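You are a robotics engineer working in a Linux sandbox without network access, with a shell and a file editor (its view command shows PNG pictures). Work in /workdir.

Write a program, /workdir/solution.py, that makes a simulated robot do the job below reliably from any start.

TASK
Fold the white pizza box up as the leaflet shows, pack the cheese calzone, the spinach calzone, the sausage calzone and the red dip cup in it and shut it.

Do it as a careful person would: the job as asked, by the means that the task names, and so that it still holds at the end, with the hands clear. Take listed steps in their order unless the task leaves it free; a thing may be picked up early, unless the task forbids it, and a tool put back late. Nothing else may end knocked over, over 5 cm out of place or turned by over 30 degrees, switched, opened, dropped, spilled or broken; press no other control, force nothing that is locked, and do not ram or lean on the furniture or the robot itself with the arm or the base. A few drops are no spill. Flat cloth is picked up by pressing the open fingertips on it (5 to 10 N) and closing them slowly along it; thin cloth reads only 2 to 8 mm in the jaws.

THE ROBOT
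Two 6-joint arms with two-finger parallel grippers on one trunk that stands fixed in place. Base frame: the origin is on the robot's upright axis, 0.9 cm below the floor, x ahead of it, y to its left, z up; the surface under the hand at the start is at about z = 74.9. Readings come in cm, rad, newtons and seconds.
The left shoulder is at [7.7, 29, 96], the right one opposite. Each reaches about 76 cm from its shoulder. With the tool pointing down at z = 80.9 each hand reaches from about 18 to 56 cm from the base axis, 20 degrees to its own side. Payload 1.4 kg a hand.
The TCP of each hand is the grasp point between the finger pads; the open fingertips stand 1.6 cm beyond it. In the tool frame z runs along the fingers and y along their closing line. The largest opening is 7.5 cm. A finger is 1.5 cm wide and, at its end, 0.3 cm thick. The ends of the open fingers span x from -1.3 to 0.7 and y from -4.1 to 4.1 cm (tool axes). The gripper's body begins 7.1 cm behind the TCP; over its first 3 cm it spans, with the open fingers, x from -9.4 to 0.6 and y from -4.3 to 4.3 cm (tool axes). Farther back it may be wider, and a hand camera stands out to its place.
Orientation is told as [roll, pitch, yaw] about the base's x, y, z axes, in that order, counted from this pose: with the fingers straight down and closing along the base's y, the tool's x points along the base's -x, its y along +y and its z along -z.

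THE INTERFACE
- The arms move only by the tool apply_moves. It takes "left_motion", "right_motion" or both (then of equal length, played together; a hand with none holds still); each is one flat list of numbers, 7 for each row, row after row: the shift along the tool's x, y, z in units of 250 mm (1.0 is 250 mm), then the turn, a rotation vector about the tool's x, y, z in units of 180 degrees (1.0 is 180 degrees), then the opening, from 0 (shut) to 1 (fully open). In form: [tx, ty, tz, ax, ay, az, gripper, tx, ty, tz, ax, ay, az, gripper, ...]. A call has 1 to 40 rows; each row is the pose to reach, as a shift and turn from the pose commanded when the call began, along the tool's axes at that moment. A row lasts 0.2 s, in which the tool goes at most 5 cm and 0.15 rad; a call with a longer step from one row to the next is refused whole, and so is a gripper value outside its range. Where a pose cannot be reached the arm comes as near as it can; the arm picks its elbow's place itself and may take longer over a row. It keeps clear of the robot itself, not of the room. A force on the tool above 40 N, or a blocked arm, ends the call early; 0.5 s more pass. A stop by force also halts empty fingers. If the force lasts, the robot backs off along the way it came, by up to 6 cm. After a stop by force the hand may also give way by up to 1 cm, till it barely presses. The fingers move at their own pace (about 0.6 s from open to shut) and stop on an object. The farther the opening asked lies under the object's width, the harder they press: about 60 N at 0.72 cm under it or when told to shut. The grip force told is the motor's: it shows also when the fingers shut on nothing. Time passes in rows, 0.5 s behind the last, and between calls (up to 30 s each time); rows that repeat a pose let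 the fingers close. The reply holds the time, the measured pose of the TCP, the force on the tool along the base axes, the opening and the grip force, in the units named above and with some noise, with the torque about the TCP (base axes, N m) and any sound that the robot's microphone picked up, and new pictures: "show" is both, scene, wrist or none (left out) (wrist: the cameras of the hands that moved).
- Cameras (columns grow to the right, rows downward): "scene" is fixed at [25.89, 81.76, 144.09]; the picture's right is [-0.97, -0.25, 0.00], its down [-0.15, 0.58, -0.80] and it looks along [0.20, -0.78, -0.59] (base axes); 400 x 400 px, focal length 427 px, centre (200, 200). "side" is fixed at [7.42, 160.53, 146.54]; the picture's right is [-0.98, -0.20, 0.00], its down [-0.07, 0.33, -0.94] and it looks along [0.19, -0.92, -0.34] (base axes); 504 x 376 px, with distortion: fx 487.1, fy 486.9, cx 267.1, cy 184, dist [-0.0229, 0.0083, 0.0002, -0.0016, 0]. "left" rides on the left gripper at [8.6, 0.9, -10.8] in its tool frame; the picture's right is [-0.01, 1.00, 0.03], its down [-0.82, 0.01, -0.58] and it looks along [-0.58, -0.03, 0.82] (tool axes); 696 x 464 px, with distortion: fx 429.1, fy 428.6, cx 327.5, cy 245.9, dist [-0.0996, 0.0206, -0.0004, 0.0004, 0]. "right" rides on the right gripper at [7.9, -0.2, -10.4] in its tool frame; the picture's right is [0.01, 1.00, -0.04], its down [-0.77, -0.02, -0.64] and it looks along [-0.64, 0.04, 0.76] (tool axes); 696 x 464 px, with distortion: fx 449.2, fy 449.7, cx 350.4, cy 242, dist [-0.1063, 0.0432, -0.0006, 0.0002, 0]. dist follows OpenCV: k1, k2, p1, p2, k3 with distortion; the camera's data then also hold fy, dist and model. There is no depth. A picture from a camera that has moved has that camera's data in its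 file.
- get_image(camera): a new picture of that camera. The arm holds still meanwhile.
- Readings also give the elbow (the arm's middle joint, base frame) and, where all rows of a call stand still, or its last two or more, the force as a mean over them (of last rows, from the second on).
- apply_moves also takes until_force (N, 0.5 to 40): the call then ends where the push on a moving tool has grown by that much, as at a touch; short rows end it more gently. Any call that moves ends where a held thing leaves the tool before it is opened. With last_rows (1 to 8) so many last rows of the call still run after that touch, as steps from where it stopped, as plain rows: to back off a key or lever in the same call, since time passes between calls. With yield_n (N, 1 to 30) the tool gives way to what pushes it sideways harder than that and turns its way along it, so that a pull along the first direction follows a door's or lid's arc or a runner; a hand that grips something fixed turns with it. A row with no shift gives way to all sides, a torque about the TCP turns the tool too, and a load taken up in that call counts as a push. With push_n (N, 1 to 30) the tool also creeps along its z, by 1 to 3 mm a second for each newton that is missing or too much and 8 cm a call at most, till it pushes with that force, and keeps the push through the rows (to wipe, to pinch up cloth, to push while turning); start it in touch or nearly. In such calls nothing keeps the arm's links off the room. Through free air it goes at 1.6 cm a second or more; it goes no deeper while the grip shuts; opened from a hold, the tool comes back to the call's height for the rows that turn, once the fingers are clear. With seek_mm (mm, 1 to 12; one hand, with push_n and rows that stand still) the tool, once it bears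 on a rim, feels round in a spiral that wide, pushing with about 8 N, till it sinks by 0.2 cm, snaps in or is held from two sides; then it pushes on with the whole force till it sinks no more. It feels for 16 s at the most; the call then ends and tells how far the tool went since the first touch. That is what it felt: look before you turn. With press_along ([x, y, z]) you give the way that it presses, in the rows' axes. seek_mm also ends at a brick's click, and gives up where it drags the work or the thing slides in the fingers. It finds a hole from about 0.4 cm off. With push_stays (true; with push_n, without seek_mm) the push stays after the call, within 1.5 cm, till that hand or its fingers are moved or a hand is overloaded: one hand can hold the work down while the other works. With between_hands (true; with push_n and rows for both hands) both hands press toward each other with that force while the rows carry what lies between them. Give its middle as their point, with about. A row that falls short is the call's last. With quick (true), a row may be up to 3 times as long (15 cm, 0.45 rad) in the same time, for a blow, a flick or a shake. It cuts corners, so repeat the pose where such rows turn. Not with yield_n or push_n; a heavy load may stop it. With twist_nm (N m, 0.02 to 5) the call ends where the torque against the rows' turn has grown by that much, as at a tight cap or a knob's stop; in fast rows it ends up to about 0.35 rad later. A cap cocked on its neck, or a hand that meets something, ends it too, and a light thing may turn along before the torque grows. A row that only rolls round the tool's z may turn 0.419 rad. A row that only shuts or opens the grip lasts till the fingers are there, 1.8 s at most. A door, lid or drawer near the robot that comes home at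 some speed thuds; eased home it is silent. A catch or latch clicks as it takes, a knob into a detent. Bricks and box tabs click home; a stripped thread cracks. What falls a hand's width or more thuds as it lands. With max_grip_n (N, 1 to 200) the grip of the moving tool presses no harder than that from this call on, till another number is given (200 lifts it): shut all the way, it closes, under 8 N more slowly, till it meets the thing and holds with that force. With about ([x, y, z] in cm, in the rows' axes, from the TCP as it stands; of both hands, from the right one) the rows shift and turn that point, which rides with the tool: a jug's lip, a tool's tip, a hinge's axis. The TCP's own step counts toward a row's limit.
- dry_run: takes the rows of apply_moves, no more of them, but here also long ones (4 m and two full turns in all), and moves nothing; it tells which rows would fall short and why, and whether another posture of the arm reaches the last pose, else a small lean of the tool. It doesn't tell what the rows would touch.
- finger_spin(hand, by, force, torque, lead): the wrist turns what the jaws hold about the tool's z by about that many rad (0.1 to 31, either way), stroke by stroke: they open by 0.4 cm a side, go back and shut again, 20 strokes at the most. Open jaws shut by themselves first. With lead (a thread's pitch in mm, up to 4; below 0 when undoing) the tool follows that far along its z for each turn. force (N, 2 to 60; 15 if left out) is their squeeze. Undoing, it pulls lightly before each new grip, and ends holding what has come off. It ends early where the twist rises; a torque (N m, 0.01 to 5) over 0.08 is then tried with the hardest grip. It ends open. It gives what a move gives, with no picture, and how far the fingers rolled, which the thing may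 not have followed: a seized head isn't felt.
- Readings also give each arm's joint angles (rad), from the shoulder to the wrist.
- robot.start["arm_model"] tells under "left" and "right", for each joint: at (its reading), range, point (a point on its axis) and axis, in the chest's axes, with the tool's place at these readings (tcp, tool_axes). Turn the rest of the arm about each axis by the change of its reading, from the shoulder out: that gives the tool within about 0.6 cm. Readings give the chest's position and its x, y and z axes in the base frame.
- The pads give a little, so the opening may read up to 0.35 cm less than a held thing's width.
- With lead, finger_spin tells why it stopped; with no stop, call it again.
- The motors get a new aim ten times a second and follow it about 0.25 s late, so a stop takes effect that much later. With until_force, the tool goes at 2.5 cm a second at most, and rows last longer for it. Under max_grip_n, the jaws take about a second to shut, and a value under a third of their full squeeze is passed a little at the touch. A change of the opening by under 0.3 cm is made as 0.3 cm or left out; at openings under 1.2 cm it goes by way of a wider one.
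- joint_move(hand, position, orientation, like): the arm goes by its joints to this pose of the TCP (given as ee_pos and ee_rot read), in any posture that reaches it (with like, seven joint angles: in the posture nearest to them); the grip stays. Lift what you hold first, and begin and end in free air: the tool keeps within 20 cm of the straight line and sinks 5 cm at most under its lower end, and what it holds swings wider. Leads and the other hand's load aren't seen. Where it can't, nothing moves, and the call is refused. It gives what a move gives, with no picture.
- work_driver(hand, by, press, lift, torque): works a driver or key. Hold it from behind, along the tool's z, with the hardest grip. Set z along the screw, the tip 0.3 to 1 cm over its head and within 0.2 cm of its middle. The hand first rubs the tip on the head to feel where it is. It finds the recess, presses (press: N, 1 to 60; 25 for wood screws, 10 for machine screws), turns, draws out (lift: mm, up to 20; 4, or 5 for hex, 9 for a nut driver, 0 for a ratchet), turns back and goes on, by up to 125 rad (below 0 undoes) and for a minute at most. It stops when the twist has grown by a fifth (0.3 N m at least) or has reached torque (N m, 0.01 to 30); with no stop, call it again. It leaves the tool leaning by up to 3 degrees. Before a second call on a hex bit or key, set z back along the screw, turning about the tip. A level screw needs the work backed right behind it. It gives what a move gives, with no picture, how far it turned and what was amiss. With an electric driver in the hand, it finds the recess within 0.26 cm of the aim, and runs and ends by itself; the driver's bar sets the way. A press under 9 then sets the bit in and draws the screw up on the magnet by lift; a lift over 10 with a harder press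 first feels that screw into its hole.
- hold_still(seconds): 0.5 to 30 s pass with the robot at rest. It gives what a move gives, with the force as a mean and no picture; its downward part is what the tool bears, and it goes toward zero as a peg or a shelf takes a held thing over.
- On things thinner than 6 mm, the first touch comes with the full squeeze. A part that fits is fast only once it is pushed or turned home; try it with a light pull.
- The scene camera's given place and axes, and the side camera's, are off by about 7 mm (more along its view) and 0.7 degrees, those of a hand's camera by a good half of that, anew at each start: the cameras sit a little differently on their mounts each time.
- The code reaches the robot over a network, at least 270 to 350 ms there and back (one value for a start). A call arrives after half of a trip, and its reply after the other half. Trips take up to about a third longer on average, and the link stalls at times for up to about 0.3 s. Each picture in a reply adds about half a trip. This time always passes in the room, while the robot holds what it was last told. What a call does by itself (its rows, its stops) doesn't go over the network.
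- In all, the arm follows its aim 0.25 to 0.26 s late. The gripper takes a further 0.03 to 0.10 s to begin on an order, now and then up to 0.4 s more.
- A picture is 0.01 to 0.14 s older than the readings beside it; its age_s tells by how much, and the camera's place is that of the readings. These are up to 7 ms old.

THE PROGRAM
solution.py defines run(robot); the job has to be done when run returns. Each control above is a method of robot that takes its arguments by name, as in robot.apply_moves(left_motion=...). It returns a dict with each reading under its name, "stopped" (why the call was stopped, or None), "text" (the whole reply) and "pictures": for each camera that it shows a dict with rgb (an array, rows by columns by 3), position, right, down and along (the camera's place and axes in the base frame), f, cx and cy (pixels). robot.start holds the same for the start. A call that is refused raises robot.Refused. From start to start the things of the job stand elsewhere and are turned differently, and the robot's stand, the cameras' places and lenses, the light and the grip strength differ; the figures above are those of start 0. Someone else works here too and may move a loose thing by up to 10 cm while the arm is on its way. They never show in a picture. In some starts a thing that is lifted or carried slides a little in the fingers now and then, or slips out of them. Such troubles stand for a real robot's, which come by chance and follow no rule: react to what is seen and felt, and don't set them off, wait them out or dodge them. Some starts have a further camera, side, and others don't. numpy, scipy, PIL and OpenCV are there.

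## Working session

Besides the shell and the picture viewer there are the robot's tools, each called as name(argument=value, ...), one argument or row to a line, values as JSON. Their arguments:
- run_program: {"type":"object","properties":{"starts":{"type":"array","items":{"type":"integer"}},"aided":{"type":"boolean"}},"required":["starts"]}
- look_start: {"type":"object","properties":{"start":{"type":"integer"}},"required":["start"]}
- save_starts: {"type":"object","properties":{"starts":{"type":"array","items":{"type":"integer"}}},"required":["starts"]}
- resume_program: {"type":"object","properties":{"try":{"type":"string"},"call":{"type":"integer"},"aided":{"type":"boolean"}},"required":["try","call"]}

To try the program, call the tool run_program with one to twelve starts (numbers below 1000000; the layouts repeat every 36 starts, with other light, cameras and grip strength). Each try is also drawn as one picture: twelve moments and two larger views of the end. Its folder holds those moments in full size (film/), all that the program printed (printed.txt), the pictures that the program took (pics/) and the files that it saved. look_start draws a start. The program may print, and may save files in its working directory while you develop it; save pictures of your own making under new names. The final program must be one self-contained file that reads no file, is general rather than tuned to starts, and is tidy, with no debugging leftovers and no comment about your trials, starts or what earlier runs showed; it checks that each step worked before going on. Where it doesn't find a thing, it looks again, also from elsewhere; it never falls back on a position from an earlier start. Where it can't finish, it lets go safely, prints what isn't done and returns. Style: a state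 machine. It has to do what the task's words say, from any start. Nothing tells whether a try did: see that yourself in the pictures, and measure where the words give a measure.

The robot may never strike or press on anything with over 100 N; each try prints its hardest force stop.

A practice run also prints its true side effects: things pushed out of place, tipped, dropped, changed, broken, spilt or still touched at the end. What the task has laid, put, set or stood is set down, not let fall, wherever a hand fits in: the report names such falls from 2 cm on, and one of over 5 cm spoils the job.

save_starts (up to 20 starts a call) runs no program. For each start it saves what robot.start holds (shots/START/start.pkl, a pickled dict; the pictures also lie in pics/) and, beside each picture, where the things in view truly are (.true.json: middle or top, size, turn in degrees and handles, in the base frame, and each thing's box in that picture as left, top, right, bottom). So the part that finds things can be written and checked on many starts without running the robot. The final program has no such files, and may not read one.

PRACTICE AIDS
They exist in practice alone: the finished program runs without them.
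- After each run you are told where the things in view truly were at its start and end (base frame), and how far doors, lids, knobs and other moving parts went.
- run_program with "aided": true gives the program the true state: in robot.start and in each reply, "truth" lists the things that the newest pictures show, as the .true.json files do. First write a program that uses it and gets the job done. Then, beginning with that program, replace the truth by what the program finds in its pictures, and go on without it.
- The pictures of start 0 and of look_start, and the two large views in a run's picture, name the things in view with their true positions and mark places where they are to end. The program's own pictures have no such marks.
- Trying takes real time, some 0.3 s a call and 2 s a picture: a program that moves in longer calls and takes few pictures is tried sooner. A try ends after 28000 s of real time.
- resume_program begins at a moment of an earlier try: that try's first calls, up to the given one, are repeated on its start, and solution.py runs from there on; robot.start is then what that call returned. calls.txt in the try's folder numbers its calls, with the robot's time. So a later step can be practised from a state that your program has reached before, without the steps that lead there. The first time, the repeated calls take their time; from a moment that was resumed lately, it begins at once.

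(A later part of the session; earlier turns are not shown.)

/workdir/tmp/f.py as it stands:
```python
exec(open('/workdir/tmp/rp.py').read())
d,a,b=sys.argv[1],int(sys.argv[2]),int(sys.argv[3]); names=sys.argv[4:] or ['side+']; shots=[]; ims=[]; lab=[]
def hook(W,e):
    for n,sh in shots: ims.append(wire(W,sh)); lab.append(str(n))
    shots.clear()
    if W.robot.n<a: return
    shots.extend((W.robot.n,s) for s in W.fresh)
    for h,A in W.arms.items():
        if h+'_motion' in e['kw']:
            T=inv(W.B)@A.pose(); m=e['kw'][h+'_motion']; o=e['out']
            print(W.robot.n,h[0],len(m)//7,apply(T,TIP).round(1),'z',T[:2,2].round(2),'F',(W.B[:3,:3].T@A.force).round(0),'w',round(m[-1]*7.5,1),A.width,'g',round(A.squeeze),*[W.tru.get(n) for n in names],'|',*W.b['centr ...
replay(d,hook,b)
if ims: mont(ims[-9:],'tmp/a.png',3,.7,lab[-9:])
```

```bash
cd /workdir && cat dev/ops5.py dev/pack0.py
```

```text
def upright(fore, flip):
    """Tool orientation in a crease's frame: closing across the crease, leaning along it."""
    return aim((0, 0, 0), (0, np.tan(fore * DEG), -1), (0, flip, 0))[:3, :3]


def corner(R, y=0.0):
    return np.array([.6 if R[2, 0] < 0 else -.6, y, 1.55])


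def placed(R, place, y=0.0):
    return frame(R, place - R @ corner(R, y))


STANCES = [(t, rot(rz(a * DEG) @ Y * t * DEG) @ rz(s * DEG) @ DOWN)
           for t in (0, 15, 30, 42) for a in range(0, 360, 45 if t else 360) for s in range(0, 360, 45)]
SHUT = hand_spheres(0)[:2 * len(FINGER)]


def overhang(R, way):
    """How far the shut fingers stand out in this level direction beyond their tip."""
    P = SHUT[:, :3] @ R.T
    up, ahead = P[:, 2] - P[:, 2].min(), P @ way + SHUT[:, 3]
    return ahead[up < 4].max() - ahead[up < .4].max()


def touching(T, block, away, S=SHUT):
    """The tool pose moved away until its fingers just touch the block."""
    s = np.arange(-.5, 7, .05)
    hit = np.nonzero(Blocks([block]).gap(np.c_[apply(T, S[:, :3]), S[:, 3]] + s[:, None, None] * np.r_[away, 0]) < 0)[0]
    return shift(*away * (s[hit[-1]] if len(hit) else 0)) @ T


def ranked(W, options, width, skip=(), hands=SIDE, jump=2, margin=1):
    """(score, arm, index, spheres) for options [(cost, poses in the box frame)], the best first."""
    P = W.B @ np.array([o[1] for o in options]); cost = np.array([o[0] for o in options]); out = []
    blocks = Blocks(W.fixed() + [b for n, b in box_blocks(W.B, W.ang).items() if n not in skip])
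    for h in hands:
        A = W.arms[h]; Q, room = A.chain.ik(P); room = np.where(np.abs(np.diff(Q, axis=1)).max((1, 2), initial=0) < jump, room.min(1), -1)
        I = np.nonzero((room > .06) & (room / .35 > cost))[0]
        if not len(I): continue
        S = arm_spheres(A.chain, Q[I], width)[:, :, BULK].reshape(len(I), -1, 4)
        v = np.min([room[I] / .35, (blocks.gap(S) - margin) / 2, ((S[..., 2] - S[..., 3]).min(1) - W.table - .4) / 1.2], 0).clip(max=1) - cost[I]
        out += [(a, A, i, s) for a, i, s in zip(v, I, S) if a > 0]
    return sorted(out, key=lambda o: -o[0])


def pair(W, options, width, skip, spots, hands=SIDE, cost=lambda i, P: 0):
    """Best worker option together with a stance for the other hand on one of the spots."""
    holds = [(t * .004, [placed(R, np.r_[p, z]) for z in (CARD / 2, 6)]) for p in spots for t, R in STANCES]
    lists = {}; best = (0,)
    for v, A, i, S in ranked(W, options, width, skip, hands)[:120]:
        if v <= best[0] + .02: break
        if A.name not in lists:
            found = ranked(W, holds, 0, (), [A.other.name])
            lists[A.name] = [np.array([f[k] for f in found]) for k in (0, 2)] + [np.array([f[3][:BULK.sum()][22::2] for f in found])]
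        u, J, H = lists[A.name]; m = u > best[0]
        if not m.any(): continue
        t = np.minimum(np.minimum(v, u[m]), (gap_between(H[m], S) - 2.5) / 3) - cost(i, np.array([holds[j][1][0][:3, 3] for j in J[m]])); j = (t + .001 * np.minimum(gap_between(H[m], S[::5]), 20)).argmax()
        if min(v, t[j]) > best[0]: best = (min(v, t[j]), A, i, holds[J[m][j]][1][0])
    if not best[0]: raise Fault('no pair')
    return best


def away(W, A):
    if A.q[0] * SIDE[A.name] < 0.2: W.park(A)


def press(A, T, F, w=0):
    A.go(shift(0, 0, 3) @ T, w); A.line([shift(0, 0, 1) @ T, T, shift(0, 0, -.4) @ T], step=.8)
    A.accept(); A.send(A.aims([A.goal] * 3, (0, 0, -F)))


def lift_off(A, up=5):
    A.accept(); A.line([A.pose()] * 2 + [shift(0, 0, up) @ A.pose()])


def middle(name):
    """Where the middle of a panel lies along its crease."""
    o = PANELS[name][3]; y = apply(inv(crease(name)), np.c_[o, np.zeros(len(o))])[:, 1]
    return (y.min() + y.max()) / 2 + (1.5 * np.sign(y.sum()) if 'wing' in name else 0)


def pinched(name, fore, flip, u, w, x, t, z=CARD / 2):
    U = upright(fore, flip); R = rot((0, -t * DEG, 0)) @ U; spot = corner(R, -np.sign(U[0, 1]) * (w / 2 + .1))
    return frame(R, (x, u + middle(name), z) - R @ spot), spot


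def plan_pinch(W, name, roll=46, lean=3.0, hands=SIDE):
    C = crease(name, W.ang); D = depth_of(name) - (.28 if name == 'inner' else 0); w = 7.5; inside = w + .1 - D - .55
    keys = list(itertools.product(range(-40, 41, 10), (1, -1), (0, -2.5, 2.5) if name == 'inner' else (0, -3, 3, -6, 6) if 'side' in name else (0, -4, 4), (roll, roll - 10)))
    opts = [(abs(k[0]) * .005 + abs(k[2]) * .015 + (roll - k[3]) * .03, [C @ pinched(name, *k[:3], w, -inside, -lean, 6)[0]] + [C @ pinched(name, *k[:3], D, 0, t)[0] for t in (-lean, k[3] / 2, k[3])]) for k in keys]
    try: v, A, i, _ = ranked(W, opts, 6, family(name), hands)[0]
    except IndexError: raise Fault('no pinch')
    return v, A, keys[i]


def pinch(W, name, F=13, roll=46, lean=3.0, hands=SIDE):
    C = crease(name, W.ang); D = depth_of(name) - (.28 if name == 'inner' else 0); w = 7.5; inside = w + .1 - D - .55
    pose = lambda *a: pinched(name, *a)
    v, A, key = plan_pinch(W, name, roll, lean, hands); k, roll = key[:3], key[3]; away(W, A.other)
    A.go(W.B @ C @ pose(*k, 7.5, -2, -lean, 7)[0], 7.5, show='both'); W.study(); H = W.B @ C
    T, spot = pose(*k, w, -inside, -lean)
    A.line(H @ shift(0, 0, 2) @ T, width=w); A.settle(.2)
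    A.line([H @ shift(0, 0, 1) @ T, H @ T, H @ shift(0, 0, -.25) @ T], step=.8)
    A.accept(); A.send(A.aims([A.goal] * 2, (0, 0, -5), spot * [1, -.1, 1]))
    i0 = apply(inv(H) @ A.pose(), spot)
    A.send([A.cmd] * 8, np.linspace(7.5, D - .3, 9)[1:], loose=True); A.accept(); A.send(A.aims([A.goal] * 3, (0, 0, -F), spot * [1, .5, 1])); w1 = f'{A.width} g{A.squeeze:.0f} o{apply(inv(H) @ A.pose(), TIP)[0] + A.width / 2 - D:.1f}'
    spot = pose(*k, A.width, 0, 0)[1]; T0 = A.pose(); c = apply(T0, spot); ts = np.linspace(0, roll, 15)[1:]
    A.line([hinge(c, -H[:3, 1], t * DEG) @ T0 for t in ts], push=(0, 0, -F), spot=spot, width=[D - .3 - .32 * (t > 5) for t in ts], loose=True); peak = W.tru[name]; w2 = A.width
    A.accept(); A.line([shift(0, 0, 1.2) @ A.pose()] * 2, width=7.5)
    A.line([shift(0, 0, 3) @ A.pose(), H @ pose(*k, 7.5, -2, 0, 7)[0]], show='both'); W.box.loosen(.5, 1)
    if name == 'inner': W.box.doubt['rim'] = 4
    W.measure(name, 0, 35)
    W.say(f'pinch {name} {A.name[0]} {key} {v:.1f} i{i0.round(1)} w{w1} {w2} peak {peak} {W.ang[name]:.0f}', only=[name])
    return W.ang[name] > 8


def panel_at(name, a):
    """Frame, in its crease's frame, of the panel that is pushed when this fold has got to a degrees."""
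    if name != 'front': return bent(a)
    front = np.interp(a, (60, 85, 160), (0, 10, 88))
    return bent(front) @ shift(5.31, 0, 0) @ bent(a - front)


def reach_of(name):
    return 5.9 if name in ('front', 'rim') else depth_of(name)


def hooked(name, C, key, a, out=0.0, depth=1.7):
    """Pose (box frame) of the open hand whose outer finger bears on the panel at this angle, and that finger's tip."""
    fore, flip, u, r0, r1 = key; D = reach_of(name); roll = np.interp(a, (30, 100), (r0, r1))
    U = upright(fore, flip); R = bent(roll)[:3, :3] @ U; spot = corner(R, np.sign(U[0, 1]) * 3.75)
    if a < 90 + roll:
        p = apply(panel_at(name, a), (D, 0, -CARD / 2)); p = p - bent(roll)[:3, 2] * min(depth, p[2])
    else:
        p = apply(panel_at(name, a), (D - depth, 0, -CARD / 2 - .15 * np.sin((a - 90 - roll) * DEG)))
    return C @ frame(R, p + (out, u + middle(name), 0) - R @ spot), spot


def hold_spots(name):
    return [(x, y) for x in (-6, 0, 6) for y in ((18, 22, 26, 30, 34) if PANELS[name][0] == 'lid' else (4, 8, 18) if name == 'rim' else (-8, -4, 0, 4, 8))]


def slope(W, name):
    return W.ang['rim'] + .89 * W.ang['inner'] if name == 'rim' else W.ang[name]


def plan_sweep(W, name, top, hands=SIDE):
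    a0 = slope(W, name); C = crease(name, W.ang)
    keys = [(f, s, u, *r) for f in range(-40, 41, 10) for s in (1, -1) for u in ((0, -2.5, 2.5) if name == 'rim' else (0, -3, 3, -6, 6)) for r in ((-20, -20), (-10, -10), (-3, -5), (-3, 15), (-10, 0)) if r[1] < 0 or top < 155]
    opts = [(abs(k[0]) * .005 + abs(k[2]) * .02 + .1 * (k[3] > -5), [shift(0, 0, z) @ hooked(name, C, k, a, o)[0] for a, o, z in ((a0, 1.2, 5), (a0, 1.2, 0), (90, 0, 0), (top, 0, 0), (80, 3.5, 6))]) for k in keys]
    v, A, i, Th = pair(W, opts, 7.5, family(name), hold_spots(name), hands, lambda i, P: .04 * np.abs(apply(inv(C), P)[:, 1] - middle(name) - keys[i][2]))
    return v, A, keys[i], Th


def swing(W, A, name, start, end, pose, push, lead=20):
    """Pushes a panel round its crease, each step from where the hand has truly got to."""
    H = W.B @ crease(name, W.ang); grid = np.arange(start, end + 8, 1.0); log = ''
    track = np.array([apply(inv(H) @ W.B @ p[0], p[1]) * (1, 0, 1) for p in map(pose, grid)]); a, extra, bias = start, 0.0, np.zeros(3)
    while a < end - 5 and extra < 7:
        aims = []; A.accept(); to = min(a + lead, end + 4); steps = [pose(x) for x in np.linspace(a, to, 4)[1:]]
        for T, spot, *_ in steps:
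            aims += A.aims(A.chain.ik(A.reading(shift(*H[:3, :3] @ bias) @ W.B @ T)[None])[0], push(a + 5) + extra * (H @ bent(a))[:3, 2], spot)
        A.send(aims, [s[2] for s in steps] if _ else None, hold=0, loose=True)
        if _: spot = spot * [1, A.width / max(_[0], .1), 1]
        off = track - apply(inv(H) @ A.pose(), spot) * (1, 0, 1); i = np.linalg.norm(off, axis=1).argmin(); a = grid[i]; d = np.linalg.norm(off[i])
        if name == 'front' and a > 40: bias = np.clip(bias * .9 + .5 * off[i], -.8, .8)
        extra = max(0, extra + np.clip((to - a - 6) / 8, -1, 1.5)); log += f' {a:.0f}' + (f'/{d:.1f}' if d > .5 else '') + ':' + ','.join(f'{W.tru[n]:.0f}' for n in (family('front') + ['front ear+', 'front ear-'] if name in ('front', 'rim') else (name, PANELS[name][0]) if 'ear' in name else [name]))
    return log + f' x{extra:.1f}'


def sweep(W, name, top, hold=5, hands=SIDE):
    v, A, k, Th = plan_sweep(W, name, top, hands); C = crease(name, W.ang); out = []; D = reach_of(name)
    away(W, A); press(A.other, W.B @ Th, 19); W.box.loosen(.3, .5)
    A.go(shift(0, 0, 6) @ W.B @ hooked(name, C, k, slope(W, name), 1.2)[0], 7.5, show='wrist'); W.study()
    for _ in range(3):
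        a0 = slope(W, name); low = D * np.sin(a0 * DEG) < 2.6; d = D * np.sin(a0 * DEG) if low else 1.9; H = W.B @ C
        pose = lambda a: hooked(name, C, k, a, 0, np.interp(a, (90, 125), (d, 1.9))); spot = pose(0)[1]
        T = W.B @ hooked(name, C, k, a0, 1.2, d)[0]; A.line(shift(0, 0, d + 2) @ T); A.settle(.5)
        if low: A.line(shift(0, 0, -.6) @ T, step=.8); A.accept(); A.send(A.aims([A.goal] * 2, (0, 0, -4), spot)); A.accept()
        else: A.line(T, step=.8); A.settle(.3)
        A.line(W.B @ pose(a0)[0], step=.4, push=-5 * H[:3, 0] - 1 * low * Z, spot=spot)
        out.append(swing(W, A, name, a0, top, pose, lambda a: (H @ bent(a))[:3, 2] * (1 + .02 * a) * (name != 'rim') - H[:3, 0] * np.interp(a, (20, 70), (5, 2) if name == 'rim' else (4, 0)))); W.call('hold_still', seconds=hold)
        A.accept(); A.line([shift(*H[:3, 0] * 1.5 + 4 * Z) @ A.pose(), shift(*H[:3, 0] * 3.5 + 6 * Z) @ W.B @ pose(80)[0]], step=1, show='wrist', loose=True); W.box.loosen(.5, 1)
        if name == 'rim': W.box.doubt.update(front=3)
        out.append(f'rest {W.measure(name, 0, 115):.0f};')
        if slope(W, name) > top * .35: break
    if name != 'rim': lift_off(A.other, 7); W.box.loosen(.2, .5)
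    W.say(f'sweep {name} {A.name[0]} {k} {Th[:2, 3].round()} {v:.1f} ' + ' '.join(map(str, out)))
    return A


def straddled(key, a, front, r, lean, gap=None, out=0.0):
    """Pose (box frame), leading tip and opening of the hand that rolls the inner wall in while it backs the front wall."""
    fore, flip, u = key; U = upright(fore, flip); R = bent(-lean)[:3, :3] @ U; rim = np.interp(a, (20, 70, 215, 270), (0, 10, 25, 80))
    P = bent(front) @ shift(5.31, 0, 0) @ bent(rim) @ shift(.68, 0, 0) @ bent(a - front - rim); p = apply(P, (r, 0, -.3))
    if a < 95 - lean:
        p = apply(P, (5.27, 0, -.3)); d = bent(95 - lean)[:3, 0]; p = p - d * min(5.27 - r, p[2] / d[2])
    w = 0 if gap is None else np.clip((5.31 * np.cos(front * DEG) + gap - p[0]) / np.cos(lean * DEG), 1.3, 7.5); spot = corner(R, -np.sign(U[0, 1]) * (w / 2 + .1))
    return crease('front') @ frame(R, p + (out, u, 0) - R @ spot), spot, w


def carried(k, a, out=0):
    return straddled(k, a, np.interp(a, (50, 90, 158), (0, 14, 80)), 3.3, np.interp(a, (90, 175), (35, 22)), np.interp(a, (110, 150), (0, 1.5)) if a > 110 else None, out)


def rolled(k, a):
    return straddled(k, a, np.interp(a, (160, 200, 260), (85, 82, 86)), np.interp(a, (155, 200, 235, 260), (2.9, 3.1, 3.3, 3.2)), np.interp(a, (160, 200, 240), (35, 15, 0)), .1)


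HEEL = np.array([-9.0, 0, -7.1])


def heeled(k, tilt):
    return crease('front') @ placed(upright(tilt * k[1], k[1]), np.array([-.34, k[2], 2.6]))


def touched(W, A, level, force):
    """Learns the fingers' true length from a touch at a known height."""
    S = hand_spheres(A.width)[:2 * len(FINGER)]; low = (apply(A.pose(), S[:, :3])[:, 2] - S[:, 3]).min() + .03 * force - level
    A.offset = A.offset @ shift(0, 0, .6 * np.clip(low, -.7, .7)); return low


def roll_in(W):
    keys = [(f * s, s, u * s) for f in range(-30, 11, 10) for s in (1, -1) for u in (3.5, 5)]; a0 = W.ang['inner']
    opts = [(abs(k[0]) * .005 + abs(k[2]) * .02, [shift(0, 0, z) @ carried(k, a, o)[0] for a, o, z in ((a0, 1.5, 5), (a0, 1.5, 0), (100, 0, 0))] + [rolled(k, a)[0] for a in (155, 268)] + [heeled(k, 31)]) for k in keys]
    v, A, i, Th = pair(W, opts, 4, PANELS, hold_spots('rim'), SIDE, lambda i, P: .04 * np.abs(P[:, 0])); k = keys[i]
    away(W, A); press(A.other, W.B @ Th, 19); W.box.loosen(.3, .5)
    A.go(W.B @ opts[i][1][0], 0, show='wrist'); W.study(); H = W.B @ crease('front'); T, spot, _ = carried(k, a0, 1.5); T = shift(0, 0, -apply(T, spot)[2]) @ W.B @ T
    A.line(shift(0, 0, 2) @ T); A.settle(.5); A.line(shift(0, 0, -.6) @ T, step=.8); A.accept(); A.send(A.aims([A.goal] * 2, (0, 0, -4), spot)); A.accept(); dz = touched(W, A, W.table, 4)
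    A.line(shift(*-1.7 * H[:3, 0]) @ A.pose(), step=.4, push=-5 * H[:3, 0] - Z, spot=spot)
    say = lambda t: W.say(t, A, only=family('front') + ['side+', 'side-', 'front ear+', 'front ear-'])
    push = lambda a: (H @ bent(a))[:3, 2] * 1.5 * (a > 70) - H[:3, 0] * np.interp(a, (20, 70), (4, 0))
    say(f'roll {k} {v:.1f} dz{dz:.1f}' + swing(W, A, 'rim', a0, 88, lambda a: straddled(k, a, 0, 4.1, np.interp(a, (22, 50), (35, 5))), push))
    A.accept(); A.line([shift(*H[:3, 0] * 1.5 + Z) @ A.pose(), shift(0, 0, 5) @ W.B @ carried(k, 45, 3)[0]], show='wrist'); a0 = W.measure('inner', 10, 70)
    A.line(W.B @ carried(k, a0, 2.6)[0]); A.settle(.3); say(f'low {a0:.0f}'); A.line(W.B @ carried(k, a0)[0])
    say(swing(W, A, 'front', a0, 180, lambda a: carried(k, a), lambda a: np.interp(a, (160, 170), (1.5, 5)) * (H @ bent(np.interp(a, (78, 155, 170), (40, 105, 180))))[:3, 2]))
    for steps, F in (([(186, 85, r, 20, g) for r, g in zip(np.linspace(3.0, 3.0, 5), np.linspace(1.7, .1, 5))], 4), ([(a, 85, 2.9, l, .1) for a, l in ((178, 24), (170, 28), (162, 32), (155, 35))], 0)):
        P = [straddled(k, *s) for s in steps]; A.accept()
        A.line([W.B @ p[0] for p in P], 9, 1, -F * Z, P[0][1], width=[p[2] for p in P], loose=True, show='both'); say('step')
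    W.dump()
    say(swing(W, A, 'front', 160, 258, lambda a: rolled(k, a), lambda a: -Z * np.interp(a, (215, 250), (7, 3)), 20)); W.snap(A.name); W.dump()
    A.accept(); A.line([W.B @ heeled(k, k[0] * k[1])] * 3, width=1.25, loose=True); say('shut')
    A.line([W.B @ heeled(k, t) for t in np.linspace(k[0] * k[1], 29, 8)], turn=.07, loose=True); say('tilted'); W.dump()
    for F in (8, 15, 22):
        A.accept(); A.line([A.pose()] * 3, push=-F * Z, spot=HEEL, loose=True); say(f'push {F} {A.squeeze}')
    A.jaws(0, 6, loose=True, max_grip_n=15, show='both'); say(f'sq {A.squeeze}')
    A.accept(); A.line([A.pose()] * 3, loose=True); A.jaws(4, loose=True, max_grip_n=200); say('open'); lift_off(A, 8); W.snap(A.name); say('up')


def plan_ear(W, name, top, hands=SIDE):
    a0 = W.ang[name]; C = crease(name, W.ang); u = middle(name); D = depth_of(name)
    first, last = C[:3, 2], (C @ bent(top))[:3, 2]
    keys = [(t, R) for t, R in STANCES if overhang(R, last) < 1.5 and overhang(R, first) < 2.2]
    tips = [apply(C @ bent(a), (D - 1.7, u, -o)) + (0, 0, z) for a, o, z in ((a0, 2.5, 5), (a0, 2.5, -1), (45, .5, -1), (90, .5, 0), (top, .5, 0), (70, .5, 5))]
    opts = [(t * .004 + .2 * overhang(R, last) + .03 * sum(overhang(R, (C @ bent(a))[:3, 2]) for a in (0, 50, 100)), [placed(R, p - first * overhang(R, first) * (k < 2)) for k, p in enumerate(tips)]) for t, R in keys]
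    on = [(x, y) for x in (-6, 0, 6) for y in (-8, 0, 8, 18, 26) if np.hypot(*((x, y) - tips[4][:2])) > 7]
    v, A, i, Th = pair(W, opts, 0, family(PANELS[name][0]), on, hands)
    return v, A, keys[i], Th


def ear(W, name, top, hold=5, hands=SIDE):
    v, A, (t, R), Th = plan_ear(W, name, top, hands); a0 = W.ang[name]; ang = dict(W.ang); C = crease(name, ang)
    def pose(a, out=0):
        P = C @ bent(a); T = touching(placed(R, apply(P, (depth_of(name) - np.interp(a, (40, 100), (1.3, 1.9)), middle(name), 0)) - (0, 0, np.interp(a, (40, 100), (1.5, .5)))), box_blocks(np.eye(4), {**ang, name: a})[name], -P[:3, 2])
        return shift(*-P[:3, 2] * out) @ T, TIP
    away(W, A); press(A.other, W.B @ Th, 19); W.box.loosen(.3, .5); side = PANELS[name][0]; T = pose(a0, 1.3)[0]
    A.go(W.B @ shift(*C[:3, 1] * np.sign(C[2, 1]) * 5) @ T, 0, show='wrist'); W.study(); A.line(W.B @ T, step=1); A.settle(.2)
    out = [swing(W, A, name, a0 - 10, top, pose, lambda a: (W.B @ C @ bent(a))[:3, 2] * .007 * max(a, 0), 28), f'side {W.tru[side]}']
    W.call('hold_still', seconds=hold); A.accept(); back = [W.B @ pose(a)[0] for a in np.linspace(top, top * .55 - 15, 7)]; A.line(back)
    A.line(shift(0, 0, 6) @ back[-1], show='wrist'); W.box.loosen(.3, 1); W.box.doubt[side] = 4; W.measure(name, 0, 115); lift_off(A.other, 7); W.box.loosen(.2, .5)
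    W.say(f'ear {name} {A.name[0]} {t} {v:.1f} ' + ' '.join(out))


def gripped(W, name, fore, flip, u):
    U = upright(fore, flip)
    return crease(name, W.ang) @ placed(U, np.array([-.34 * (name == 'front'), u + middle(name), depth_of(name) - 2.8]))


def move_box(W, Bt):
    walls = [n for n in ('side+', 'side-') if W.ang[n] > 55] + ['front'] * int(W.ang['inner'] > 80); M = inv(W.B) @ Bt
    keys = list(itertools.product(walls, range(-40, 41, 10), (1, -1), (0, -3, 3)))
    opts = [(abs(k[1]) * .005 + abs(k[3]) * .02, [shift(0, 0, z) @ between(np.eye(4), M, t) @ gripped(W, *k) for t, z in ((0, 6), (0, 0), (.5, 0), (1, 0), (1, 6))]) for k in keys]
    v, A, i, _ = ranked(W, opts, 4, PANELS)[0]; T = gripped(W, *keys[i]); W.park(A.other)
    A.go(W.B @ shift(0, 0, 6) @ T, 5, show='wrist'); W.study(); A.line(W.B @ T, step=1); A.settle(.4); A.jaws(0); w = A.width
    A.line([shift(0, 0, .7) @ between(W.B, Bt, t) @ T for t in np.linspace(0, 1, 6)] + [Bt @ T], step=1, turn=.04)
    W.box.B = Bt; W.box.loosen(1.5, 4); A.jaws(4); A.line(shift(0, 0, 7) @ A.pose(), show='both'); W.study()
    W.say(f'move {A.name[0]} {keys[i]} {v:.1f} w{w} {W.B[:2, 3].round(1)}')
SPOTS = [(-3.1, -5.0, 0), (5.1, -3.1, 90), (3.1, 5.5, 180), (-5.1, 3.3, 270)]


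def _grasps():
    out, H = [], hand_spheres(7.5)
    for f, d, t, s, u in itertools.product((0, 180), (0, -12, 12, -24, 24), range(-45, 41, 5), (0, -5, 5), (0, -1.5, 1.5)):
        R = rz((f + d) * DEG) @ rot(X * s * DEG) @ rot(Y * t * DEG) @ DOWN
        low = H[:, :3] @ R[2] - H[:, 3]; tip = low[H[:, 2] > 0].min()
        if low[H[:, 2] < -2.5].min() > tip + .4:
            T = frame(R, (u, 0, 0) - R @ (0, 0, .9)); T[2, 3] = .3 - tip
            out.append((abs(d) * .012 + abs(t) * .004 + abs(s) * .03 + abs(u) * .1, T, (f, d, t, s, u)))
    return out


GRASPS = _grasps()


def pack(W, name, spots, relayed=False):
    W.things.pop(name, 0); T = shift(*W.B[:3, 3] - W.b['centre']) @ W.tthings[name][0]; T[2, 3] = W.table + CARD * relayed; I = inv(W.B) @ T; cup = 'cup' in name
    G = [(c, frame(rz(a * DEG)) @ T, k) for c, T, k in GRASPS for a in (range(0, 180, 30) if cup else [0]) if not cup or k[1] == k[4] == 0]
    found = []
    for h in SIDE:
        picks = ranked(W, [(c, [I @ T, shift(0, 0, 8) @ I @ T]) for c, T, _ in G], 7.5, (), [h])[:40]
        keys = [(v, i, s, a) for v, A, i, _ in picks for s in spots for a in range(0, 360, 45 if cup else 180)]
        opts = [((1 - v) / 2 + .2 * (a == 180), [shift(*s[:2], CARD / 2 + z) @ frame(rz((s[2] + a) * DEG)) @ G[i][1] for z in (8, 0)]) for v, i, s, a in keys]
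        if opts: found += [(r, keys, opts) for r in ranked(W, opts, 6, (), [h], margin=-1)[:1]]
    (v, A, i, _), keys, opts = sorted(found, key=lambda f: -f[0][0])[0]; T = G[keys[i][1]][1]; P = [W.B @ p for p in [I @ T, shift(0, 0, 8) @ I @ T] + opts[i][1]]; W.park(A.other); spots.remove(keys[i][2])
    A.go(P[1], 7.5, show='wrist'); A.line(shift(0, 0, 3) @ P[0]); A.settle(.3); A.line(P[0], step=.8); A.settle(.25)
    A.jaws(0, 8, max_grip_n=4, show='wrist'); log = f'w{A.width} g{A.squeeze} z{apply(A.pose(), TIP)[2] - W.table:.1f}'
    A.line(P[1], step=1); A.go(P[2], show='wrist'); A.settle(.4); log += f' w{A.width}'
    A.line(P[3], step=.8); A.settle(.3); A.jaws(min(7.5, A.width + 1.0), max_grip_n=200); A.line(P[2], show='wrist')
    if MOCK: W.tthings[name] = (P[3] @ inv(T), *W.tthings[name][1:])
    W.say(f'pack {name} {A.name[0]} {G[keys[i][1]][2]} {keys[i][2:]} {v:.1f} {log} {apply(inv(W.B), W.tthings[name][0][:3, 3]).round(1)}', only=[])


def wing_grip(k, a):
    s, y, flip, t0, t1 = k; name = 'wing' + s
    p = apply(unfold({'back': a, name: 92})[name], (12.1 * (1 if s == '+' else -1), y, 0))
    return aim(p, (0, np.tan(np.interp(a, (0, 50), (t0, t1)) * DEG), -1), (0, flip, 0), np.array([0, 0, .8]))


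def raise_lid(W):
    keys = list(itertools.product('+-', (29, 26), (1, -1), (-20, 0), (0, 10, 20)))
    opts = [((32 - k[1]) * .02 + (k[3] + 45 - k[4] + 20) * .005, [shift(0, 0, 5) @ wing_grip(k, 0)] + [wing_grip(k, a) for a in (0, 22, 50)]) for k in keys]
    v, A, i, _ = next(r for r in ranked(W, opts, 3, PANELS, ['right']) if gap_between(r[3], r[1].other.spheres()) > 1); k = keys[i]; log = ''
    A.go(W.B @ opts[i][1][0], 3.5, show='wrist'); W.study(); A.line(W.B @ wing_grip(k, 0), step=1); A.settle(.3); A.jaws(0, 6, max_grip_n=6); log += f'w{A.width} g{A.squeeze}'
    for a, b in ((0, 22), (22, 50), (50, 30)):
        A.line([W.B @ wing_grip(k, x) for x in np.linspace(a, b, 10)[1:]], step=2.5, show='scene'); log += f" {W.tru['back']},{W.tru['lid']}"
    A.jaws(3.5, max_grip_n=200); A.line(A.pose() @ shift(0, 0, -6), show='both'); W.box.doubt['lid'] = 4; W.measure('back', 0, 30)
    W.say(f'raise {A.name[0]} {k} {v:.1f} {log}', only=family('back') + ['back ear+', 'back ear-'])


def lid_pose(k, a, out=0):
    fore, flip, u, r1 = k; lean = np.interp(a, (100, 180), (40, 15)); R = bent(-lean)[:3, :3] @ upright(fore, flip); back = min(.66 * a, 90)
    P = bent(back) @ shift(5.3, 0, 0) @ bent(a - back); r = np.interp(a, (70, 110), (15.8, r1)); p = apply(P, (r, 0, -.3))
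    if a < 95 - lean:
        p = apply(P, (20.3, 0, -.3)); d = bent(95 - lean)[:3, 0]; p = p - d * min(20.3 - r, p[2] / d[2])
    return crease('back') @ placed(R, p + (out, u, 0)), corner(R)


def shut(W):
    a0 = W.ang['back']; keys = list(itertools.product(range(-30, 31, 10), (1, -1), (-5, 0, 5), (13, 10)))
    opts = [(abs(k[0]) * .004 + abs(k[2]) * .02 + (17.3 - k[3]) * .02, [shift(0, 0, 5) @ lid_pose(k, a0, 4)[0]] + [lid_pose(k, a, o)[0] for a, o in ((a0, 4), (60, 0), (100, 0), (140, 0), (180, 0))]) for k in keys]
    v, A, i, _ = ranked(W, opts, 0, PANELS, ['right'])[0]; k = keys[i]; log = ''
    A.go(W.B @ opts[i][1][0], 0, show='wrist'); W.study(); A.line([W.B @ lid_pose(k, a0, o)[0] for o in (4, 0)])
    marks = (a0, 60, 90, 120, 140, 155, 165, 170, 175, 180, 183)
    for a, b in zip(marks, marks[1:]):
        if a == 140:
            H = A.other; H.jaws(4); H.line([shift(0, 0, 3) @ H.pose(), shift(*-12 * W.B[:3, 1] + 3 * Z) @ H.pose()], show='both'); W.dump()
        A.line([W.B @ lid_pose(k, x)[0] for x in np.linspace(a, b, 6)[1:]], step=2.5, show='scene'); log += f' {b}:' + ','.join(f'{W.tru[n]:.0f}' for n in family('back') + ['back ear+'])
    W.say(f'shut {A.name[0]} {k} {v:.1f} {log}', A, only=[]); lift_off(A, 8); W.ang.update(back=90, lid=90); W.park(A, show='both'); W.call('hold_still', seconds=10); W.snap('scene'); W.say('end')
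```

```bash
cd /workdir && for f in dev log tries e10 e11 e12 e13 e14 e15 e16 e17 e18 e19 e20 e21 e22; do echo "### $f"; cat dev/$f.py; done; cat blob lp
```

```text
### dev
TRUE = {'right side': 'side+', 'left side': 'side-', 'front wall': 'front', 'wall top': 'rim', 'inner wall': 'inner', 'back wall': 'back', 'lid': 'lid', 'lid flap': 'flap',
        'right lid wing': 'wing+', 'left lid wing': 'wing-', 'right front ear': 'front ear+', 'left front ear': 'front ear-', 'right back ear': 'back ear+', 'left back ear': 'back ear-'}
MOCK = False; VERB = 0
def short(n): return n.replace('front ear', 'fe').replace('back ear', 'be')


class Dev(Cell):
    """Development only: keeps the truth beside the belief."""
    def take(s, o):
        if not hasattr(s, 'tru'): s.tru = {n: 0.0 for n in PANELS}; s.tthings = {}
        T = {t['name']: t for t in o.get('truth', [])}; s.seen = {}
        for k, v in TRUE.items():
            if 'white pizza box ' + k in T: s.seen[v] = s.tru[v] = T['white pizza box ' + k]['now']
        for n, t in T.items():
            if 'pizza' not in n and 'size' in t: s.tthings[n] = (frame(rz(t['yaw'] * DEG), t['centre']), -np.array(t['size']) / 2, np.array(t['size']) / 2)
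        s.b = T.get('white pizza box', getattr(s, 'b', None))
        for l in o.get('text', '').split('\n'):
            if 'sound' in l or 'hear' in l or 'click' in l: print('   ##', l)
        return super().take(o)
    def noted(s, shot, fit):
        if fit and (VERB or fit['share'] < .7): print('  look', s.robot.n, shot.camera, round(fit['evidence']), round(fit['share'], 2), fit['move'][:3].round(2))
    def say(s, tag, *arms, only=None):
        print(f'[{s.robot.n}]', tag, *[f'{short(k)}={v:.0f}' + (f'({s.ang[k]:.0f})' if abs(s.ang[k] - v) > 2.5 and not only else '') for k, v in sorted(s.seen.items()) if (abs(v) > 1.5 if only is None else k in only)],
              *[f'| {a.name[0]} {apply(inv(s.B) @ a.pose(), TIP).round(1)} F{(s.B[:3,:3].T@a.force).round(0)} w{a.width}' for a in arms], '|', *s.b['centre'][:2], s.b['yaw'], s.b['tilt'] or '')
    def dump(s):
        import pickle
        d = {k: v for k, v in s.__dict__.items() if k not in ('robot', 'arms', 'box', 'fresh')}
        pickle.dump(({n: {k: v for k, v in a.__dict__.items() if k not in ('cell', 'chain', 'err')} for n, a in s.arms.items()}, {n: e.weights for n, e in s.box.errors.items()},
                     {k: v for k, v in s.box.__dict__.items() if k != 'errors'}, d), open(f'state{s.robot.n}.pkl', 'wb'))
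        print('dump', s.robot.n)
    def load(s):
        import pickle, base64
        A, E, K, d = pickle.loads(base64.b64decode(BLOB)); s.__dict__.update(d); s.box.__dict__.update(K); s.robot.n = BLOB_N
        for n in A: s.arms[n].__dict__.update(A[n])
        for n in E: s.box.errors[n].weights = E[n]
### log
import pickle as _pk, cv2 as _cv, time as _time


class Logged:
    """Development only: records every call and reply."""
    def __init__(s, robot):
        s._r = robot; s.start = robot.start; s.Refused = robot.Refused; s.log = []; s.n = 0; s.tag = ''
        s._add('start', {}, robot.start)
    def _add(s, name, kw, o):
        d = {k: v for k, v in o.items() if k not in ('pictures',)}
        d['pictures'] = {}
        for c, p in (o.get('pictures') or {}).items():
            p = dict(p); p['png'] = _cv.imencode('.png', p.pop('rgb')[:, :, ::-1])[1]; d['pictures'][c] = p
        s.log.append(dict(n=s.n, call=name, kw=kw, out=d, tag=s.tag))
    def note(s, **kw): s.log[-1].setdefault('note', {}).update(kw)
    def save(s): _pk.dump(s.log, open('log.pkl', 'wb'))
    def __getattr__(s, name):
        f = getattr(s._r, name)
        def g(**kw):
            o = f(**kw); s.n += 1; s._add(name, kw, o); return o
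        return g


def run(robot):
    import traceback
    r = Logged(robot)
    t = _time.process_time()
    try:
        main(r)
    except Exception:
        print(*[l for l in traceback.format_exc().split("\n") if l.strip(" ~^")][-9:],sep="\n")
    r.save()
    print('calls', r.n, 'cpu', round(_time.process_time() - t, 1))
### tries
def tries(W, f, *a, **k):
    for _ in range(3):
        try:
            if f(W, *a, **k): return
        except Fault as e:
            print(str(e)[:100])
            if str(e).startswith('no'): raise
            for A in W.arms.values(): lift_off(A)


### e10
def calibrate(W):
    first = [s for s in W.fresh if s.camera in SIDE]
    for A in W.arms.values(): W.park(A)
    W.find_box(shift(41, 7, 74.3), 26, 180, first)
    for A in W.arms.values():
        away(W, A.other); shots = [s for s in first if s.camera == A.name]
        for h, spins in ((15, (0, 180)), (11, (90, 270)), (12, (45, 135, 225, 315))):
            opts = [(t * .01 + abs(y - 3) * .01, [placed(rot(Y * -t * DEG) @ rz(s * DEG) @ DOWN, np.array([0, y, h]))]) for t in (0, 15) for s in spins for y in (-8, 12, 20)]
            for _, _, i, _ in ranked(W, opts, 7.5, (), [A.name])[:1]:
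                A.go(W.B @ opts[i][1][0], 7.5, show='wrist'); W.study(); shots += W.fresh
        A.offset = tool_offset(shots)


def main(robot):
    W = Dev(robot); W.things = W.tthings
    W.things['leaflet'] = (frame(rz(.15), [80, 8, 75]), (-12, -22, 0), (12, 22, 27))
    calibrate(W)
    for name in ('side+', 'side-'):
        for _ in range(3):
            try:
                if pinch(W, name): break
            except Fault as e:
                print(str(e)[:100])
                for A in W.arms.values(): lift_off(A)
        sweep(W, name, 145)
    W.dump()
    for name in ('front ear+', 'front ear-', 'back ear+', 'back ear-'):
        ear(W, name, 148)
    W.dump()
### e11
def tries(W, f, *a, **k):
    for _ in range(3):
        try:
            if f(W, *a, **k): return
        except Fault as e:
            print(str(e)[:100])
            for A in W.arms.values(): lift_off(A)


def main(robot):
    W = Dev(robot); W.load()
    move_box(W, frame(rz(177 * DEG), (41.5, 15, W.B[2, 3])))
    for name in ('front ear+', 'front ear-', 'back ear+', 'back ear-'):
        ear(W, name, 140)
    W.dump()
    tries(W, pinch, 'inner')
    A = sweep(W, 'front', 170)
    W.dump()
    roll_in(W, A)
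### e12
def tries(W, f, *a, **k):
    for _ in range(3):
        try:
            if f(W, *a, **k): return
        except Fault as e:
            print(str(e)[:100])
            if str(e).startswith('no'): raise
            for A in W.arms.values(): lift_off(A)


def main(robot):
    W = Dev(robot); W.load()
    move_box(W, frame(rz(177 * DEG), (40.5, 15, W.B[2, 3])))
    tries(W, pinch, 'inner')
    for name in ('front ear+', 'front ear-', 'back ear+', 'back ear-'):
        ear(W, name, 124, 1)
    W.dump()
    A = sweep(W, 'rim', 85, 1)
    W.dump()
    roll_in(W, A)
    W.dump()
### e13
def main(robot):
    W = Dev(robot); W.load()
    move_box(W, frame(rz(177 * DEG), (40, 15, W.B[2, 3])))
    for name in ('side+', 'side-'): sweep(W, name, 166, 1)
    tries(W, pinch, 'inner')
    W.dump()
    for name in ('front ear+', 'front ear-', 'back ear+', 'back ear-'):
        ear(W, name, 138, 1)
    W.dump()
    roll_in(W)
    W.dump()
### e14
def main(robot):
    W = Dev(robot); W.load()
    roll_in(W)
    W.dump()
### e15
def main(robot):
    W = Dev(robot); W.load(); A = W.arms['left']; H = W.B @ crease('front'); out = H[:3, 0]; along = H[:3, 1]
    say = lambda t: W.say(t + f' {apply(inv(W.B) @ A.pose(), HEEL).round(1)}', A, only=family('front') + ['side+'])
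    A.accept(); A.jaws(0, 6, loose=True, max_grip_n=6); say(f'sq {A.squeeze}')
    A.accept(); A.line([A.pose()] * 3, push=-24 * Z, spot=HEEL, loose=True); say('press')
    for d in (2, -2, -2, 2):
        A.accept(); A.line([shift(*along * d) @ A.pose()], step=.3, push=-24 * Z + 5 * d * along, spot=HEEL, loose=True); say(f'slide {d}')
    A.accept(); A.line([A.pose()] * 3, loose=True); A.jaws(5, loose=True, show='both', max_grip_n=200); say('open'); lift_off(A, 8); W.snap(A.name); say('up'); W.dump()
### e16
def main(robot):
    W = Dev(robot); W.load(); lift_off(W.arms['right'], 8)
    W.ang.update({'front': 89.5, 'rim': 86, 'inner': 94, 'side+': 89, 'side-': 89, 'front ear+': 90, 'front ear-': 90}); W.box.loosen(1, 2); W.study([W.snap('left'), W.snap('right')])
    for name, top in (('wing+', 168), ('wing-', 168), ('flap', 155)):
        tries(W, pinch, name); sweep(W, name, top, 1); W.dump()
### e17
def main(robot):
    W = Dev(robot); W.load(); W.things = dict(W.things); spots = list(SPOTS)
    for name in ('red dip cup', 'sausage calzone', 'cheese calzone', 'spinach calzone'):
        try: pack(W, name, spots)
        except IndexError: pack(W, name, [(0, y, a) for y in (22, 26) for a in (0, 45, 90, 135)]); pack(W, name, spots, True)
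    W.dump(); raise_lid(W); W.dump(); shut(W)
### e18
def main(robot):
    W = Dev(robot); W.load(); Bt = frame(rz(178 * DEG), (40, 7, W.B[2, 3])); M = inv(W.B) @ Bt
    keys = list(itertools.product(['front'], range(-40, 41, 10), (1, -1), (0, -3, 3)))
    opts = [(abs(k[1]) * .005 + abs(k[3]) * .02, [shift(0, 0, z + .6) @ between(np.eye(4), M, t) @ gripped(W, *k) for t, z in ((0, 6), (0, 0), (.5, 0), (1, 0), (1, 6))]) for k in keys]
    v, A, i, _ = ranked(W, opts, 4, PANELS, ['left'])[0]; T = opts[i][1][1]
    A.go(W.B @ shift(0, 0, 6) @ T, 4, show='wrist'); W.study(); A.line(W.B @ T, step=1); A.settle(.4); A.jaws(0, 6, max_grip_n=20); w = A.width
    A.line([between(W.B, Bt, t) @ T for t in np.linspace(0, 1, 6)], step=1, turn=.04, show='both')
    W.box.B = Bt; W.box.loosen(1.5, 4); W.study(); W.say(f'held {keys[i]} {w} {W.B[:2, 3].round(1)}', A)
    raise_lid(W); W.dump(); shut(W)
### e19
def main(robot):
    W = Dev(robot); W.load(); W.things = dict(W.things); spots = list(SPOTS)
    for name in ('red dip cup', 'sausage calzone', 'cheese calzone'):
        try: pack(W, name, spots)
        except IndexError: pack(W, name, [(0, y, a) for y in (22, 26) for a in (0, 45, 90, 135)]); pack(W, name, spots, True)
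    W.dump(); W.park(W.arms['right']); Bt = frame(rz(178 * DEG), (40, 7, W.B[2, 3])); M = inv(W.B) @ Bt
    keys = list(itertools.product(['front'], range(-40, 41, 10), (1, -1), (0, -3, 3)))
    opts = [(abs(k[1]) * .005 + abs(k[3]) * .02, [shift(0, 0, z + .6) @ between(np.eye(4), M, t) @ gripped(W, *k) for t, z in ((0, 6), (0, 0), (.5, 0), (1, 0), (1, 6))]) for k in keys]
    v, A, i, _ = ranked(W, opts, 4, PANELS, ['left'])[0]; T = opts[i][1][1]
    A.go(W.B @ shift(0, 0, 6) @ T, 4, show='wrist'); W.study(); A.line(W.B @ T, step=1); A.settle(.4); A.jaws(0, 6, max_grip_n=20); w = A.width
    A.line([between(W.B, Bt, t) @ T for t in np.linspace(0, 1, 6)], step=1, turn=.04, show='both')
    W.box.B = Bt; W.box.loosen(1.5, 4); W.study(); W.say(f'held {keys[i]} {w} {W.B[:2, 3].round(1)}', A)
    raise_lid(W); W.dump(); shut(W)
### e20
def main(robot):
    W = Dev(robot); W.load(); A = W.arms['right']; H = A.other; k = (10, -1, 0, 12)
    say = lambda t, *a: W.say(t, *a, only=family('back') + ['inner', 'front'])
    k = (20, -1, 0, 12)
    A.line([W.B @ lid_pose(k, x)[0] for x in np.linspace(140, 167, 6)[1:]], show='scene'); say('down', A)
    keys = list(itertools.product(range(-30, 31, 10), (1, -1)))
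    pose = lambda k, y: crease('front') @ placed(bent(-40)[:3, :3] @ upright(*k), np.array([y, 0, 6.4]))
    _, _, i, _ = ranked(W, [(abs(k[0]) * .005, [pose(k, 3), pose(k, -1.5)]) for k in keys], 0, PANELS, ['left'])[0]
    W.ang.update(back=90, lid=76)
    H.go(W.B @ pose(keys[i], 3), 0, show='both'); H.settle(.3); A.accept(); A.send(A.aims([A.goal] * 2, (0, 0, -3)))
    for y in (-.2,): H.line(W.B @ pose(keys[i], y), step=.5, show='both'); say(f'tuck {y}', H)
    A.line(W.B @ lid_pose(k, 174)[0], step=.4, push=(0, 0, -3), show='both'); say('in', A)
    H.line(W.B @ pose(keys[i], 3), show='both'); say('off'); W.dump()
    for a in (177, 180, 183):
        A.accept(); A.line(W.B @ lid_pose(k, a)[0], step=.4, push=(0, 0, -4), show='both'); say(f'lid {a}', A)
    A.accept(); A.send(A.aims([A.goal] * 3, (0, 0, -15)), show='scene'); say('press', A)
    A.accept(); A.line([W.B @ lid_pose(k, a)[0] for a in (180, 170, 150, 130)], show='both'); say('up'); W.call('hold_still', seconds=20); W.snap('scene'); W.snap('left'); say('end')
### e21
def views(arm, point, distance):
    sight = unit(arm.mount[:3, :3] @ (0, -0.22, 1))
    spot = arm.mount[:3, 3] + distance * sight
    return [(np.arccos(-R[2] @ sight) * .6, frame(R, point - R @ spot)) for _, R in STANCES]


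def main(robot):
    W = Dev(robot)
    first = [s for s in W.fresh if s.camera in SIDE]
    for s in first: W.arms[s.camera].mount = s.mount
    for A in W.arms.values(): W.park(A)
    W.find_box(shift(41, 7, 74.3), 26, 180, first)
    for A in W.arms.values():
        shots = [s for s in first if s.camera == A.name]
        for h, spins in ((15, (0, 180)), (11, (90, 270)), (12, (45, 135, 225, 315))):
            opts = [(t * .01 + abs(y - 3) * .01, [placed(rot(Y * -t * DEG) @ rz(s * DEG) @ DOWN, np.array([0, y, h]))]) for t in (0, 15) for s in spins for y in (-8, 12, 20)]
            for _, _, i, _ in ranked(W, opts, 7.5, (), [A.name])[:1]:
                A.go(W.B @ opts[i][1][0], 7.5, show='wrist'); W.study(); shots += W.fresh
        W.things['leaflet'] = (np.eye(4), (50, -50, 0), (100, 50, W.table + 27))
        for x, y, d in ((32, 12, 45), (66, 4, 55), (58, 42, 48), (36, 52, 45)):
            opts = [(c, [inv(W.B) @ T]) for c, T in views(A, np.array([x, y * SIDE[A.name], W.table]), d)]
            v, _, i, _ = ranked(W, opts, 7.5, (), [A.name])[0]
            A.go(W.B @ opts[i][1][0], 7.5, show='wrist'); W.study(); shots += W.fresh
            if MOCK: print(round(v, 2), round(opts[i][0] / .6 / DEG), A.pose()[:3, 3].round(), A.q.round(1))
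        A.offset = tool_offset(shots); print(A.name[0], None if A.offset is None else A.offset[:3, 3].round(1), end=' ')
        if A.offset is None: A.offset = np.eye(4)
        del W.things['leaflet']; W.park(A)
    W.dump()
    W.things = dict(W.tthings); s = -np.sign(W.B[0, 0]); tag = '+' if s > 0 else '-'
    W.things['leaflet'] = (W.B, (-40 * s - 20, -30, 0), (-40 * s + 20, 50, 27))
    for name in ('side' + tag, 'inner', 'wing' + tag, 'flap'):
        try: pinch(W, name)
        except Fault as e:
            print(name, str(e)[:80])
            if 'no ' not in str(e):
                for A in W.arms.values(): lift_off(A)
### e22
R3 = [(0,.61),(0,.61),(2,.61),(4,.61),(5,.3),(6,.3),(8,.3),(10,-.02),(12.5,-.02),(15,-.02),(17,-.02)]
SCHED = dict(
 G=(3.3, 13, .93, R3, 200),
 H=(3.3, 20, .93, R3, 200),
 I=(3.3, 17, 1.25, [(0,.93),(0,.93),(1.5,.93),(3,.61),(4.5,.61),(6,.3),(8,.3),(10,.3),(12.5,-.02),(15,-.02),(17,-.02)], 200),
 J=(2.8, 20, 1.25, [(0,.93),(0,.61),(0,.61),(2,.61),(4,.61),(5,.3),(6,.3),(8,.3),(10,.3),(12.5,-.02),(15,-.02),(17,-.02)], 200),
)


def trial(W, name, A, k, v):
    lean, F, w1, rows, G = SCHED[v]
    C = crease(name, W.ang); D = depth_of(name) - (.28 if name == 'inner' else 0); w = 7.5; inside = w + .1 - D - .45
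    pose = lambda *a: pinched(name, *a); H = W.B @ C
    T, spot = pose(*k, w, -inside, -lean)
    A.line(H @ shift(0, 0, 2) @ T, width=w); A.settle(.2)
    A.line([H @ shift(0, 0, 1) @ T, H @ T, H @ shift(0, 0, -.25) @ T], step=.8)
    A.accept(); A.send(A.aims([A.goal] * 2, (0, 0, -5), spot * [1, -.1, 1]))
    A.send([shift(*-H[:3, 0] * t * max(0, 1.15 - (7.5 - D - w1) / 2)) @ A.cmd for t in np.linspace(0, 1, 6)], np.linspace(7.5, D + w1, 7)[1:], loose=True); A.accept(); A.send(A.aims([A.goal] * 3, (0, 0, -F), spot * [1, .5, 1])); g = A.squeeze
    tl = apply(inv(H) @ A.pose(), TIP)[0] + A.width / 2 - D
    spot = pose(*k, A.width, 0, 0)[1]; T0 = A.pose(); c = apply(T0, spot); aims, ws = [], []
    for t, dw in rows:
        a = A.aims(A.chain.ik(A.reading(hinge(c, -H[:3, 1], t * DEG) @ T0)[None])[0], (0, 0, -F), spot); aims += a; ws += [ws[-1] if ws else D + w1] * (len(a) - 1) + [D + dw]
    A.send(aims, ws, loose=True, max_grip_n=G, show='wrist'); out = f'{v}:{W.tru[name] + (W.tru["rim"] if name == "inner" else 0):.0f}/o{tl:.1f}g{g:.0f},{A.squeeze:.0f}'
    A.accept(); A.line([shift(0, 0, 1.2) @ A.pose()] * 2, width=7.5, max_grip_n=200)
    A.line([shift(0, 0, 3) @ A.pose(), H @ pose(*k, 7.5, -2, 0, 7)[0]], show='both'); W.box.loosen(.7, 1.5); W.box.doubt[name] = 2; W.study()
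    return out


def main(robot):
    W = Dev(robot)
    first = [s for s in W.fresh if s.camera in SIDE]
    for A in W.arms.values(): W.park(A)
    W.find_box(shift(41, 7, 74.3), 26, 180, first)
    for A in W.arms.values():
        shots = [s for s in first if s.camera == A.name]
        for h, spins in ((15, (0, 180)), (11, (90, 270)), (12, (45, 135, 225, 315))):
            opts = [(t * .01 + abs(y - 3) * .01, [placed(rot(Y * -t * DEG) @ rz(s * DEG) @ DOWN, np.array([0, y, h]))]) for t in (0, 15) for s in spins for y in (-8, 12, 20)]
            for _, _, i, _ in ranked(W, opts, 7.5, (), [A.name])[:1]:
                A.go(W.B @ opts[i][1][0], 7.5, show='wrist'); W.study(); shots += W.fresh
        A.offset = tool_offset(shots)
        if A.offset is None: A.offset = np.eye(4); print('no offset')
        W.park(A)
    W.things = dict(W.tthings); s = -np.sign(W.B[0, 0]); tag = '+' if s > 0 else '-'
    W.things['leaflet'] = (W.B, (-40 * s - 20, -30, 0), (-40 * s + 20, 50, 27))
    for name in ('side' + tag, 'inner', 'wing' + tag, 'flap'):
        out = []
        try:
            v, A, key = plan_pinch(W, name); away(W, A.other); out += [A.name[0], key]
            A.go(W.B @ crease(name, W.ang) @ pinched(name, *key[:3], 7.5, -2, -3, 7)[0], 7.5, show='both'); W.study()
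            for v in SCHED: out.append(trial(W, name, A, key[:3], v))
        except Fault as e:
            out.append(str(e)[:60])
            if 'no ' not in str(e):
                for A in W.arms.values(): lift_off(A)
        print(robot.n, name, *out)
#!/usr/bin/env python3
import sys,glob,base64
f=glob.glob(f'/workdir/runs/{sys.argv[1]}*/state{sys.argv[2]}.pkl')[0]
open('/workdir/dev/blob.py','w').write(f"BLOB_N = {sys.argv[2]}\nBLOB = '{base64.b64encode(open(f,'rb').read()).decode()}'\n")
#!/bin/bash
d=$(ls -d /workdir/runs/* | sort | tail -${1:-1} | head -1); echo $d; cut -c1-${2:-170} $d/printed.txt
```

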